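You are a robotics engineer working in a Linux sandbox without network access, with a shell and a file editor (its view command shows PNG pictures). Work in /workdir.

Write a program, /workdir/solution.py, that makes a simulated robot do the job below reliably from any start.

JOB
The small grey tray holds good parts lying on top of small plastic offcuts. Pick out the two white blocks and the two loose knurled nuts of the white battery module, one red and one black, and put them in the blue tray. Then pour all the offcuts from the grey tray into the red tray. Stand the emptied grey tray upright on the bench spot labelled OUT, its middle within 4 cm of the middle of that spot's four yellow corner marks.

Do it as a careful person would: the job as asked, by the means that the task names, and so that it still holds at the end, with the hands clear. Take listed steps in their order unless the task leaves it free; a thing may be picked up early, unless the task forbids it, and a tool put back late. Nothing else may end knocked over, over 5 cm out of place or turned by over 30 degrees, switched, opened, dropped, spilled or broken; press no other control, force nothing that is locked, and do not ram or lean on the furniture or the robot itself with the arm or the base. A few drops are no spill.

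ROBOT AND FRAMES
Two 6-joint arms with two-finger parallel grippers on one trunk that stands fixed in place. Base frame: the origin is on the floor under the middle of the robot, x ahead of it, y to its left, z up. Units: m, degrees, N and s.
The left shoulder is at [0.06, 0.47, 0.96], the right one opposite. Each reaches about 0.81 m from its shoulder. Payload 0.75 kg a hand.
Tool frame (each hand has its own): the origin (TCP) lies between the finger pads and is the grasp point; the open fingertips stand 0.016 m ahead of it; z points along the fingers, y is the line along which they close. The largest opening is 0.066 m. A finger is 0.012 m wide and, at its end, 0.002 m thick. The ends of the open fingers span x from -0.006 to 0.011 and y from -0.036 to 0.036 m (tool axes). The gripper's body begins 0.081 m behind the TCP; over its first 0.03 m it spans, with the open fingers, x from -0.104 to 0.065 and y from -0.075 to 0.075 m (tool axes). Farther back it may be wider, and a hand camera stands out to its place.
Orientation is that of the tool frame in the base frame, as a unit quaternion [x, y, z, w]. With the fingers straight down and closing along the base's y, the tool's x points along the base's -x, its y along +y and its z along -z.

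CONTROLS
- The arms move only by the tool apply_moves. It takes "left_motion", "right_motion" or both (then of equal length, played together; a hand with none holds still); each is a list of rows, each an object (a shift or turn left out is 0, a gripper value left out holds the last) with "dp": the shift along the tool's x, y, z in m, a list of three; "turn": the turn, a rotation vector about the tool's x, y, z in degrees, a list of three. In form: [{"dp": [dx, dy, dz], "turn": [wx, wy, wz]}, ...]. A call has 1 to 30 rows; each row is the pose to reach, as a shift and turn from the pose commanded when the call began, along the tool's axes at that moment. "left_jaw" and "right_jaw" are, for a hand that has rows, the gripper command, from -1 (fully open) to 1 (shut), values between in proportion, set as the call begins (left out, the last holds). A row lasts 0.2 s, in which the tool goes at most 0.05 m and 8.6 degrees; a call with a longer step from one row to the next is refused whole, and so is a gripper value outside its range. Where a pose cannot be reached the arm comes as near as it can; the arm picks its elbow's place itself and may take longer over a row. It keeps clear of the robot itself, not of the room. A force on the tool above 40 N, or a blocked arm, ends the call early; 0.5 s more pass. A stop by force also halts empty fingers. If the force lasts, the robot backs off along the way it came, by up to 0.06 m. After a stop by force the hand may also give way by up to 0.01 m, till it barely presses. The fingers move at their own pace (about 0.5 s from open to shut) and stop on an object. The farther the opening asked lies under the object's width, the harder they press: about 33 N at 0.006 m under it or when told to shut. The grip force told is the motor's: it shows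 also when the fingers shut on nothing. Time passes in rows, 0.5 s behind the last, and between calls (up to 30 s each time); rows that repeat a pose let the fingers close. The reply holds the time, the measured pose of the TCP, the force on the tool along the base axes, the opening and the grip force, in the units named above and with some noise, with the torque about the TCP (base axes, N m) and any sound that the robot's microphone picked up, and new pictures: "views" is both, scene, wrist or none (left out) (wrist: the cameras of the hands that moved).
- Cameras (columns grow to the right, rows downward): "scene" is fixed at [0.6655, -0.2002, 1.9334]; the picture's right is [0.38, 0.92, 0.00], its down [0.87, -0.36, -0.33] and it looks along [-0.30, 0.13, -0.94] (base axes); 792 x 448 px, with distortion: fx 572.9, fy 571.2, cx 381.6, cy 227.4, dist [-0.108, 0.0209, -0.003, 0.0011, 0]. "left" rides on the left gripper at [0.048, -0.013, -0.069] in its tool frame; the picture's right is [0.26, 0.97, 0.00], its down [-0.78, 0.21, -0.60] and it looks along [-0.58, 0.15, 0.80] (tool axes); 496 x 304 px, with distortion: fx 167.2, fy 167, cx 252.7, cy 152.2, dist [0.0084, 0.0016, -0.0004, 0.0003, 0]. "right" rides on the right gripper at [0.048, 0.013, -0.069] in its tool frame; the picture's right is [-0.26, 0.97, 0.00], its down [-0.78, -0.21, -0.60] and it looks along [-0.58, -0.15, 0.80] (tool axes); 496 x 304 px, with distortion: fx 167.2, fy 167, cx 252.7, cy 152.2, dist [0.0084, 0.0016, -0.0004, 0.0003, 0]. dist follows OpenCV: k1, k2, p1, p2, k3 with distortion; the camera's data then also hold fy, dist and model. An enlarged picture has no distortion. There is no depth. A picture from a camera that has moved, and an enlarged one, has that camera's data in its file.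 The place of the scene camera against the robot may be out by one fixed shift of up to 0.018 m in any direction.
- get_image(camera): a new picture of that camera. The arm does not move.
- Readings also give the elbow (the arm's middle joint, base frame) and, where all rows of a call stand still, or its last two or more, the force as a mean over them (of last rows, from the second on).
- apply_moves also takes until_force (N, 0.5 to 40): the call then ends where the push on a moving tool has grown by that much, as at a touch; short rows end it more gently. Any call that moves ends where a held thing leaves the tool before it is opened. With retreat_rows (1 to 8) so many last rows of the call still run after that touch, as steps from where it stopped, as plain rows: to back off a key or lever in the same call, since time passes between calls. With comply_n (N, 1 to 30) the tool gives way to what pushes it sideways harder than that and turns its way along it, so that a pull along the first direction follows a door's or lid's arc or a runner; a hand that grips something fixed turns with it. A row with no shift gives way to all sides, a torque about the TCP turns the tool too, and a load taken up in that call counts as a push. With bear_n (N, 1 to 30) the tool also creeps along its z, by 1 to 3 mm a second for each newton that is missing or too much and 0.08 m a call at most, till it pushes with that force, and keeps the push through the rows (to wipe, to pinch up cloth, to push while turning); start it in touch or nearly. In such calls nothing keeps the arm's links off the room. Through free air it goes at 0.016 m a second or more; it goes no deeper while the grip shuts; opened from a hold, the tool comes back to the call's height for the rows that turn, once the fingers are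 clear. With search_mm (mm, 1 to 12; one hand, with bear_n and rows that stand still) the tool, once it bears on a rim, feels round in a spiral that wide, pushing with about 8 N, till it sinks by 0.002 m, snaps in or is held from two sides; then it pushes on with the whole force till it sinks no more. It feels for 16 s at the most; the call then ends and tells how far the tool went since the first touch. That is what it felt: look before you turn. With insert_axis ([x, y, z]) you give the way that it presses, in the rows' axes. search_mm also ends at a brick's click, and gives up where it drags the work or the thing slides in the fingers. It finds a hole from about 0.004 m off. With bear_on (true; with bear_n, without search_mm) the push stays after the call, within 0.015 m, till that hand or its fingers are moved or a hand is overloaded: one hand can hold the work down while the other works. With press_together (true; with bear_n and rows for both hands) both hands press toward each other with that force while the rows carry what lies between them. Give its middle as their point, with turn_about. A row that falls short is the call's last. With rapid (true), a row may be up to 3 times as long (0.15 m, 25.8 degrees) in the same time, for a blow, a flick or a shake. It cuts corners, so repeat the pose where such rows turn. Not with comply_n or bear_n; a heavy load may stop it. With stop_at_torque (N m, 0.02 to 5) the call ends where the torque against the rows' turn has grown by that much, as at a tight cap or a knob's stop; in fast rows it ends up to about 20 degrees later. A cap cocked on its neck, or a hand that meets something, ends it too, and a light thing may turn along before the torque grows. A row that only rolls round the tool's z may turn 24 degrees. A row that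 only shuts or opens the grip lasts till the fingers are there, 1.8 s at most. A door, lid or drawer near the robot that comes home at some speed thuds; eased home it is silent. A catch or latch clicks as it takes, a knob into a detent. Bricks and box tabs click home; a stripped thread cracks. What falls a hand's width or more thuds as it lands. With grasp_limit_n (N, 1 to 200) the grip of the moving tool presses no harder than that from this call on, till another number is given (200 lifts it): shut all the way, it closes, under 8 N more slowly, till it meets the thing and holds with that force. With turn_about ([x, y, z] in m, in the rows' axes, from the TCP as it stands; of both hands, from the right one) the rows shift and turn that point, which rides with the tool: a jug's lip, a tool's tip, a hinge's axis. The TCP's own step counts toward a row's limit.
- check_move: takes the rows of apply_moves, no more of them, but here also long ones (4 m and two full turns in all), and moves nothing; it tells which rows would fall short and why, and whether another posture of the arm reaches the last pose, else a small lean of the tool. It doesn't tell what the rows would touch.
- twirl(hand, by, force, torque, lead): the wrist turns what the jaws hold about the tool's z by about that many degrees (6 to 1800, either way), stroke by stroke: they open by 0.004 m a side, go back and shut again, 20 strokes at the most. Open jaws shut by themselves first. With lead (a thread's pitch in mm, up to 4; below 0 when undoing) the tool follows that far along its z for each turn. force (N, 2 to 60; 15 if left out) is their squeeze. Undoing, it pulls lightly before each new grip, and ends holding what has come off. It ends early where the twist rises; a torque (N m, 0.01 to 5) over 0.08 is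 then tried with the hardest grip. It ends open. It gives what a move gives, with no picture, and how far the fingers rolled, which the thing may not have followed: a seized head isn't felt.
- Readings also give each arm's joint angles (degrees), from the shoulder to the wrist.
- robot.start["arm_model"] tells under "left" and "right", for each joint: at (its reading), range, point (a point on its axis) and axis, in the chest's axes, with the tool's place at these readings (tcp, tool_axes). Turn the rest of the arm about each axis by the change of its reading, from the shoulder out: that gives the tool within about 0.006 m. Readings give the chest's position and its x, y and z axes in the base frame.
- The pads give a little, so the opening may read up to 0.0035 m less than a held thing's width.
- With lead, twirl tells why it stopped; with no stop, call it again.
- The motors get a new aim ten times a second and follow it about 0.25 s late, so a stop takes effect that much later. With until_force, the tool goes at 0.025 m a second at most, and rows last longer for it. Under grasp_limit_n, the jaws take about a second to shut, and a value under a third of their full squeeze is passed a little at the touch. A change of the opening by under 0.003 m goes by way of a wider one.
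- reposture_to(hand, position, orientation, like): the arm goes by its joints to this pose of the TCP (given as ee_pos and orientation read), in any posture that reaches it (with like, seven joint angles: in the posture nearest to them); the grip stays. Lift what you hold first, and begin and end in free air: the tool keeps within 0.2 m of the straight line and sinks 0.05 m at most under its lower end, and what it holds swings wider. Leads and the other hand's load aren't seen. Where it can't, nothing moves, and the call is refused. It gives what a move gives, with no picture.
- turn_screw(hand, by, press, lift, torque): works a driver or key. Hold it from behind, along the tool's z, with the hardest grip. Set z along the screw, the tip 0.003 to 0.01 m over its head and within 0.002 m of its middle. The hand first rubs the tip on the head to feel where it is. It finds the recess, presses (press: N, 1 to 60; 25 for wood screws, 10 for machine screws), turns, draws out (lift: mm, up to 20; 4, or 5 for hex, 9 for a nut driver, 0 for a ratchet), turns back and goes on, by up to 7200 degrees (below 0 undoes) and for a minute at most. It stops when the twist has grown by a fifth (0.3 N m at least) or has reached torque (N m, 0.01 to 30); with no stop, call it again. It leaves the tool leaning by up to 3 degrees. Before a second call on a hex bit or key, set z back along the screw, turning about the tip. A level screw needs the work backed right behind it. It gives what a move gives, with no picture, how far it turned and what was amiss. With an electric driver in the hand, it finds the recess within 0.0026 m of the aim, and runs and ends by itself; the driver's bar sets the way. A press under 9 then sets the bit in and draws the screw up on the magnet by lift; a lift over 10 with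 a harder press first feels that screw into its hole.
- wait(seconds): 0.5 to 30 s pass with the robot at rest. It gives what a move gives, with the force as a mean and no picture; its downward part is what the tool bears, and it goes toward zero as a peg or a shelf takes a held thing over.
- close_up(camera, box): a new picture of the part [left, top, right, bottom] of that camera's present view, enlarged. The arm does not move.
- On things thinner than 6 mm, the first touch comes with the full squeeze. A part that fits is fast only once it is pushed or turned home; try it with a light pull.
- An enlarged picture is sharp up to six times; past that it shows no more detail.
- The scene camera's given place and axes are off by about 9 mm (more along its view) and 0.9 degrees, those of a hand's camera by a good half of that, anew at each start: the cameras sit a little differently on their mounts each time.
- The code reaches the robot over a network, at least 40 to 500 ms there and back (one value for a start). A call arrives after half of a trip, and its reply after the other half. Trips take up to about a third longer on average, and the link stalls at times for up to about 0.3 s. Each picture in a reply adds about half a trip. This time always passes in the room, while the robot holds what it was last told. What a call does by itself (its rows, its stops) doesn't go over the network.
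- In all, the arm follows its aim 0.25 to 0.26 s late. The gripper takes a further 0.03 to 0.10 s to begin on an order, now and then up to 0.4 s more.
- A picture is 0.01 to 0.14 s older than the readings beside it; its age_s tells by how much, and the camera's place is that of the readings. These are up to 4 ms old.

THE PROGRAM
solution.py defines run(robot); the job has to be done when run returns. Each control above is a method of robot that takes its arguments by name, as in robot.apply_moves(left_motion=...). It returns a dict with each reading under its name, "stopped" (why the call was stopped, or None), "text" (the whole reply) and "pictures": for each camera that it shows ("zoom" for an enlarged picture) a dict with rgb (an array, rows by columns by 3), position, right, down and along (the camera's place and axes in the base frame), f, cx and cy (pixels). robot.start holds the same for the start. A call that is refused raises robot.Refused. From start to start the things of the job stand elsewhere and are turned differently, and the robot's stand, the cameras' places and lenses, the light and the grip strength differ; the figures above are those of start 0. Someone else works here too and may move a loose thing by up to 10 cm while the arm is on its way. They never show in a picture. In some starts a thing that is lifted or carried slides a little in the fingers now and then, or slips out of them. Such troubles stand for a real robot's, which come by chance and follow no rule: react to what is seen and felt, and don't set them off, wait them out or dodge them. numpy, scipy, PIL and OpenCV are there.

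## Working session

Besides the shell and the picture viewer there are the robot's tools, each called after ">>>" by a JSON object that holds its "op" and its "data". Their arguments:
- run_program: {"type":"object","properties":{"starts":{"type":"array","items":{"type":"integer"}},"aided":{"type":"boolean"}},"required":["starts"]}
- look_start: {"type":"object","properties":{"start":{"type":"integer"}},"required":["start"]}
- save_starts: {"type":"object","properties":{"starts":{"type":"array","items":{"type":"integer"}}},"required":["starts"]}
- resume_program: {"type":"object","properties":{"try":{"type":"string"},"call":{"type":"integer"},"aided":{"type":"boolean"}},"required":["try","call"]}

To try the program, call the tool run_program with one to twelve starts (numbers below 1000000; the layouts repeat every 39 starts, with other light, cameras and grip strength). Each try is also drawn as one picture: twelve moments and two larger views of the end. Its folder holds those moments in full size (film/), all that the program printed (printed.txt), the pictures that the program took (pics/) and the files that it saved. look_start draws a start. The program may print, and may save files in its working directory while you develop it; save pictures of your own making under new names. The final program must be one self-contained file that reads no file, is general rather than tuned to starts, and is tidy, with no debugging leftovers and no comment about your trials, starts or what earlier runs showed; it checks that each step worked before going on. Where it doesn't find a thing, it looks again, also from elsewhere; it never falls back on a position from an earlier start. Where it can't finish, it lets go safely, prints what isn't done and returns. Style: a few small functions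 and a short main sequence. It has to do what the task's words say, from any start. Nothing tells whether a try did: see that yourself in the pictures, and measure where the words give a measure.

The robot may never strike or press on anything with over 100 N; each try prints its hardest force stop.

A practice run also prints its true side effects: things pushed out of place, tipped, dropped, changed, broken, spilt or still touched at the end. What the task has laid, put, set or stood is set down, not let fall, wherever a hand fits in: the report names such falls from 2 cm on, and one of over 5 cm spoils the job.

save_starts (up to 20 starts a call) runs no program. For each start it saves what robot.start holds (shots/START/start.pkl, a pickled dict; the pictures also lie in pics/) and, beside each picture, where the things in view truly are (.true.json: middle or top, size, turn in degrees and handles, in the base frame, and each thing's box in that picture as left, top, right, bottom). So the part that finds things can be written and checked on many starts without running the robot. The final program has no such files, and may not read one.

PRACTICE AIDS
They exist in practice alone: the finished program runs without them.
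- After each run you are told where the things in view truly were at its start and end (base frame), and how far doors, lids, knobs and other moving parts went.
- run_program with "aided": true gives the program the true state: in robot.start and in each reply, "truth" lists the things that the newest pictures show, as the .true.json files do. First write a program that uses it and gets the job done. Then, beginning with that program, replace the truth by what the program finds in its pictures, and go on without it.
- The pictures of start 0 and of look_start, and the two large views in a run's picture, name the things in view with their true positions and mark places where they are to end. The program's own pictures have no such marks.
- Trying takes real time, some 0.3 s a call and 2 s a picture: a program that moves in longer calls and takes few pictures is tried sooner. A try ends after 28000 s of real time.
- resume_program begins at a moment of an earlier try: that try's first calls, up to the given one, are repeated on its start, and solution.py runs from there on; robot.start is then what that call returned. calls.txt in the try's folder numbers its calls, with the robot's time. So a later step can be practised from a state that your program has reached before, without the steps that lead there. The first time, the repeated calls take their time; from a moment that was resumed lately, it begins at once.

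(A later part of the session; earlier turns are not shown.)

View /workdir/dev/m10.png

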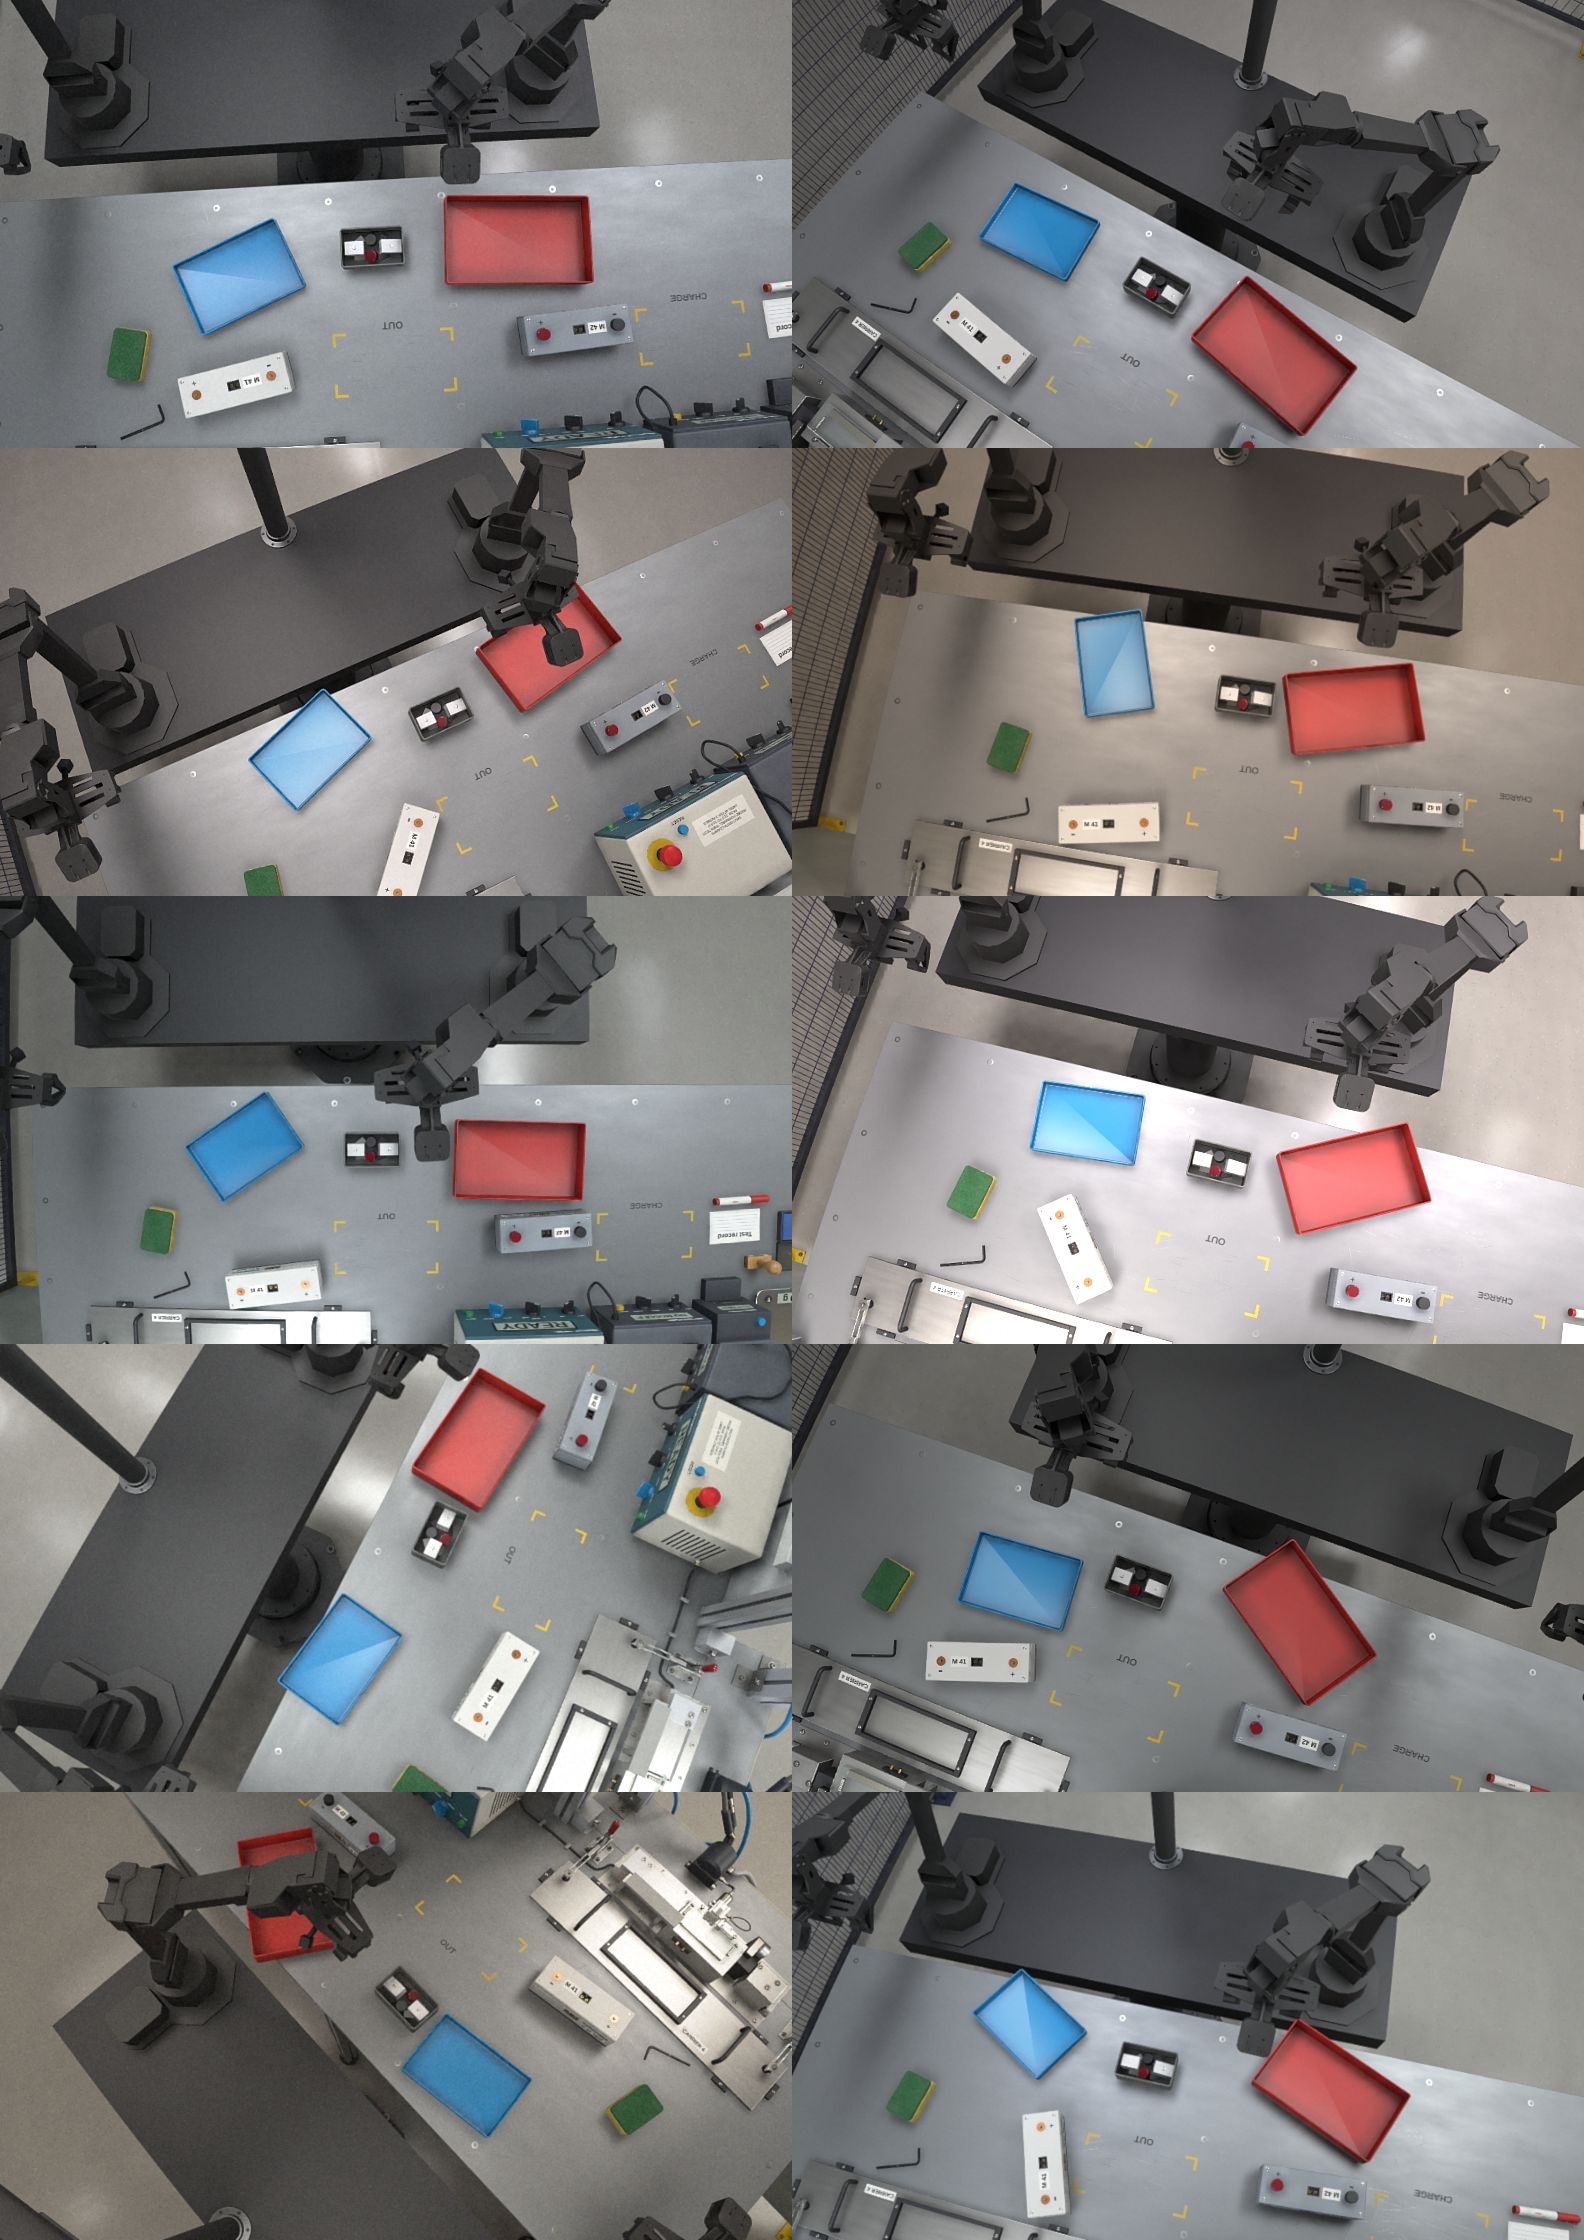

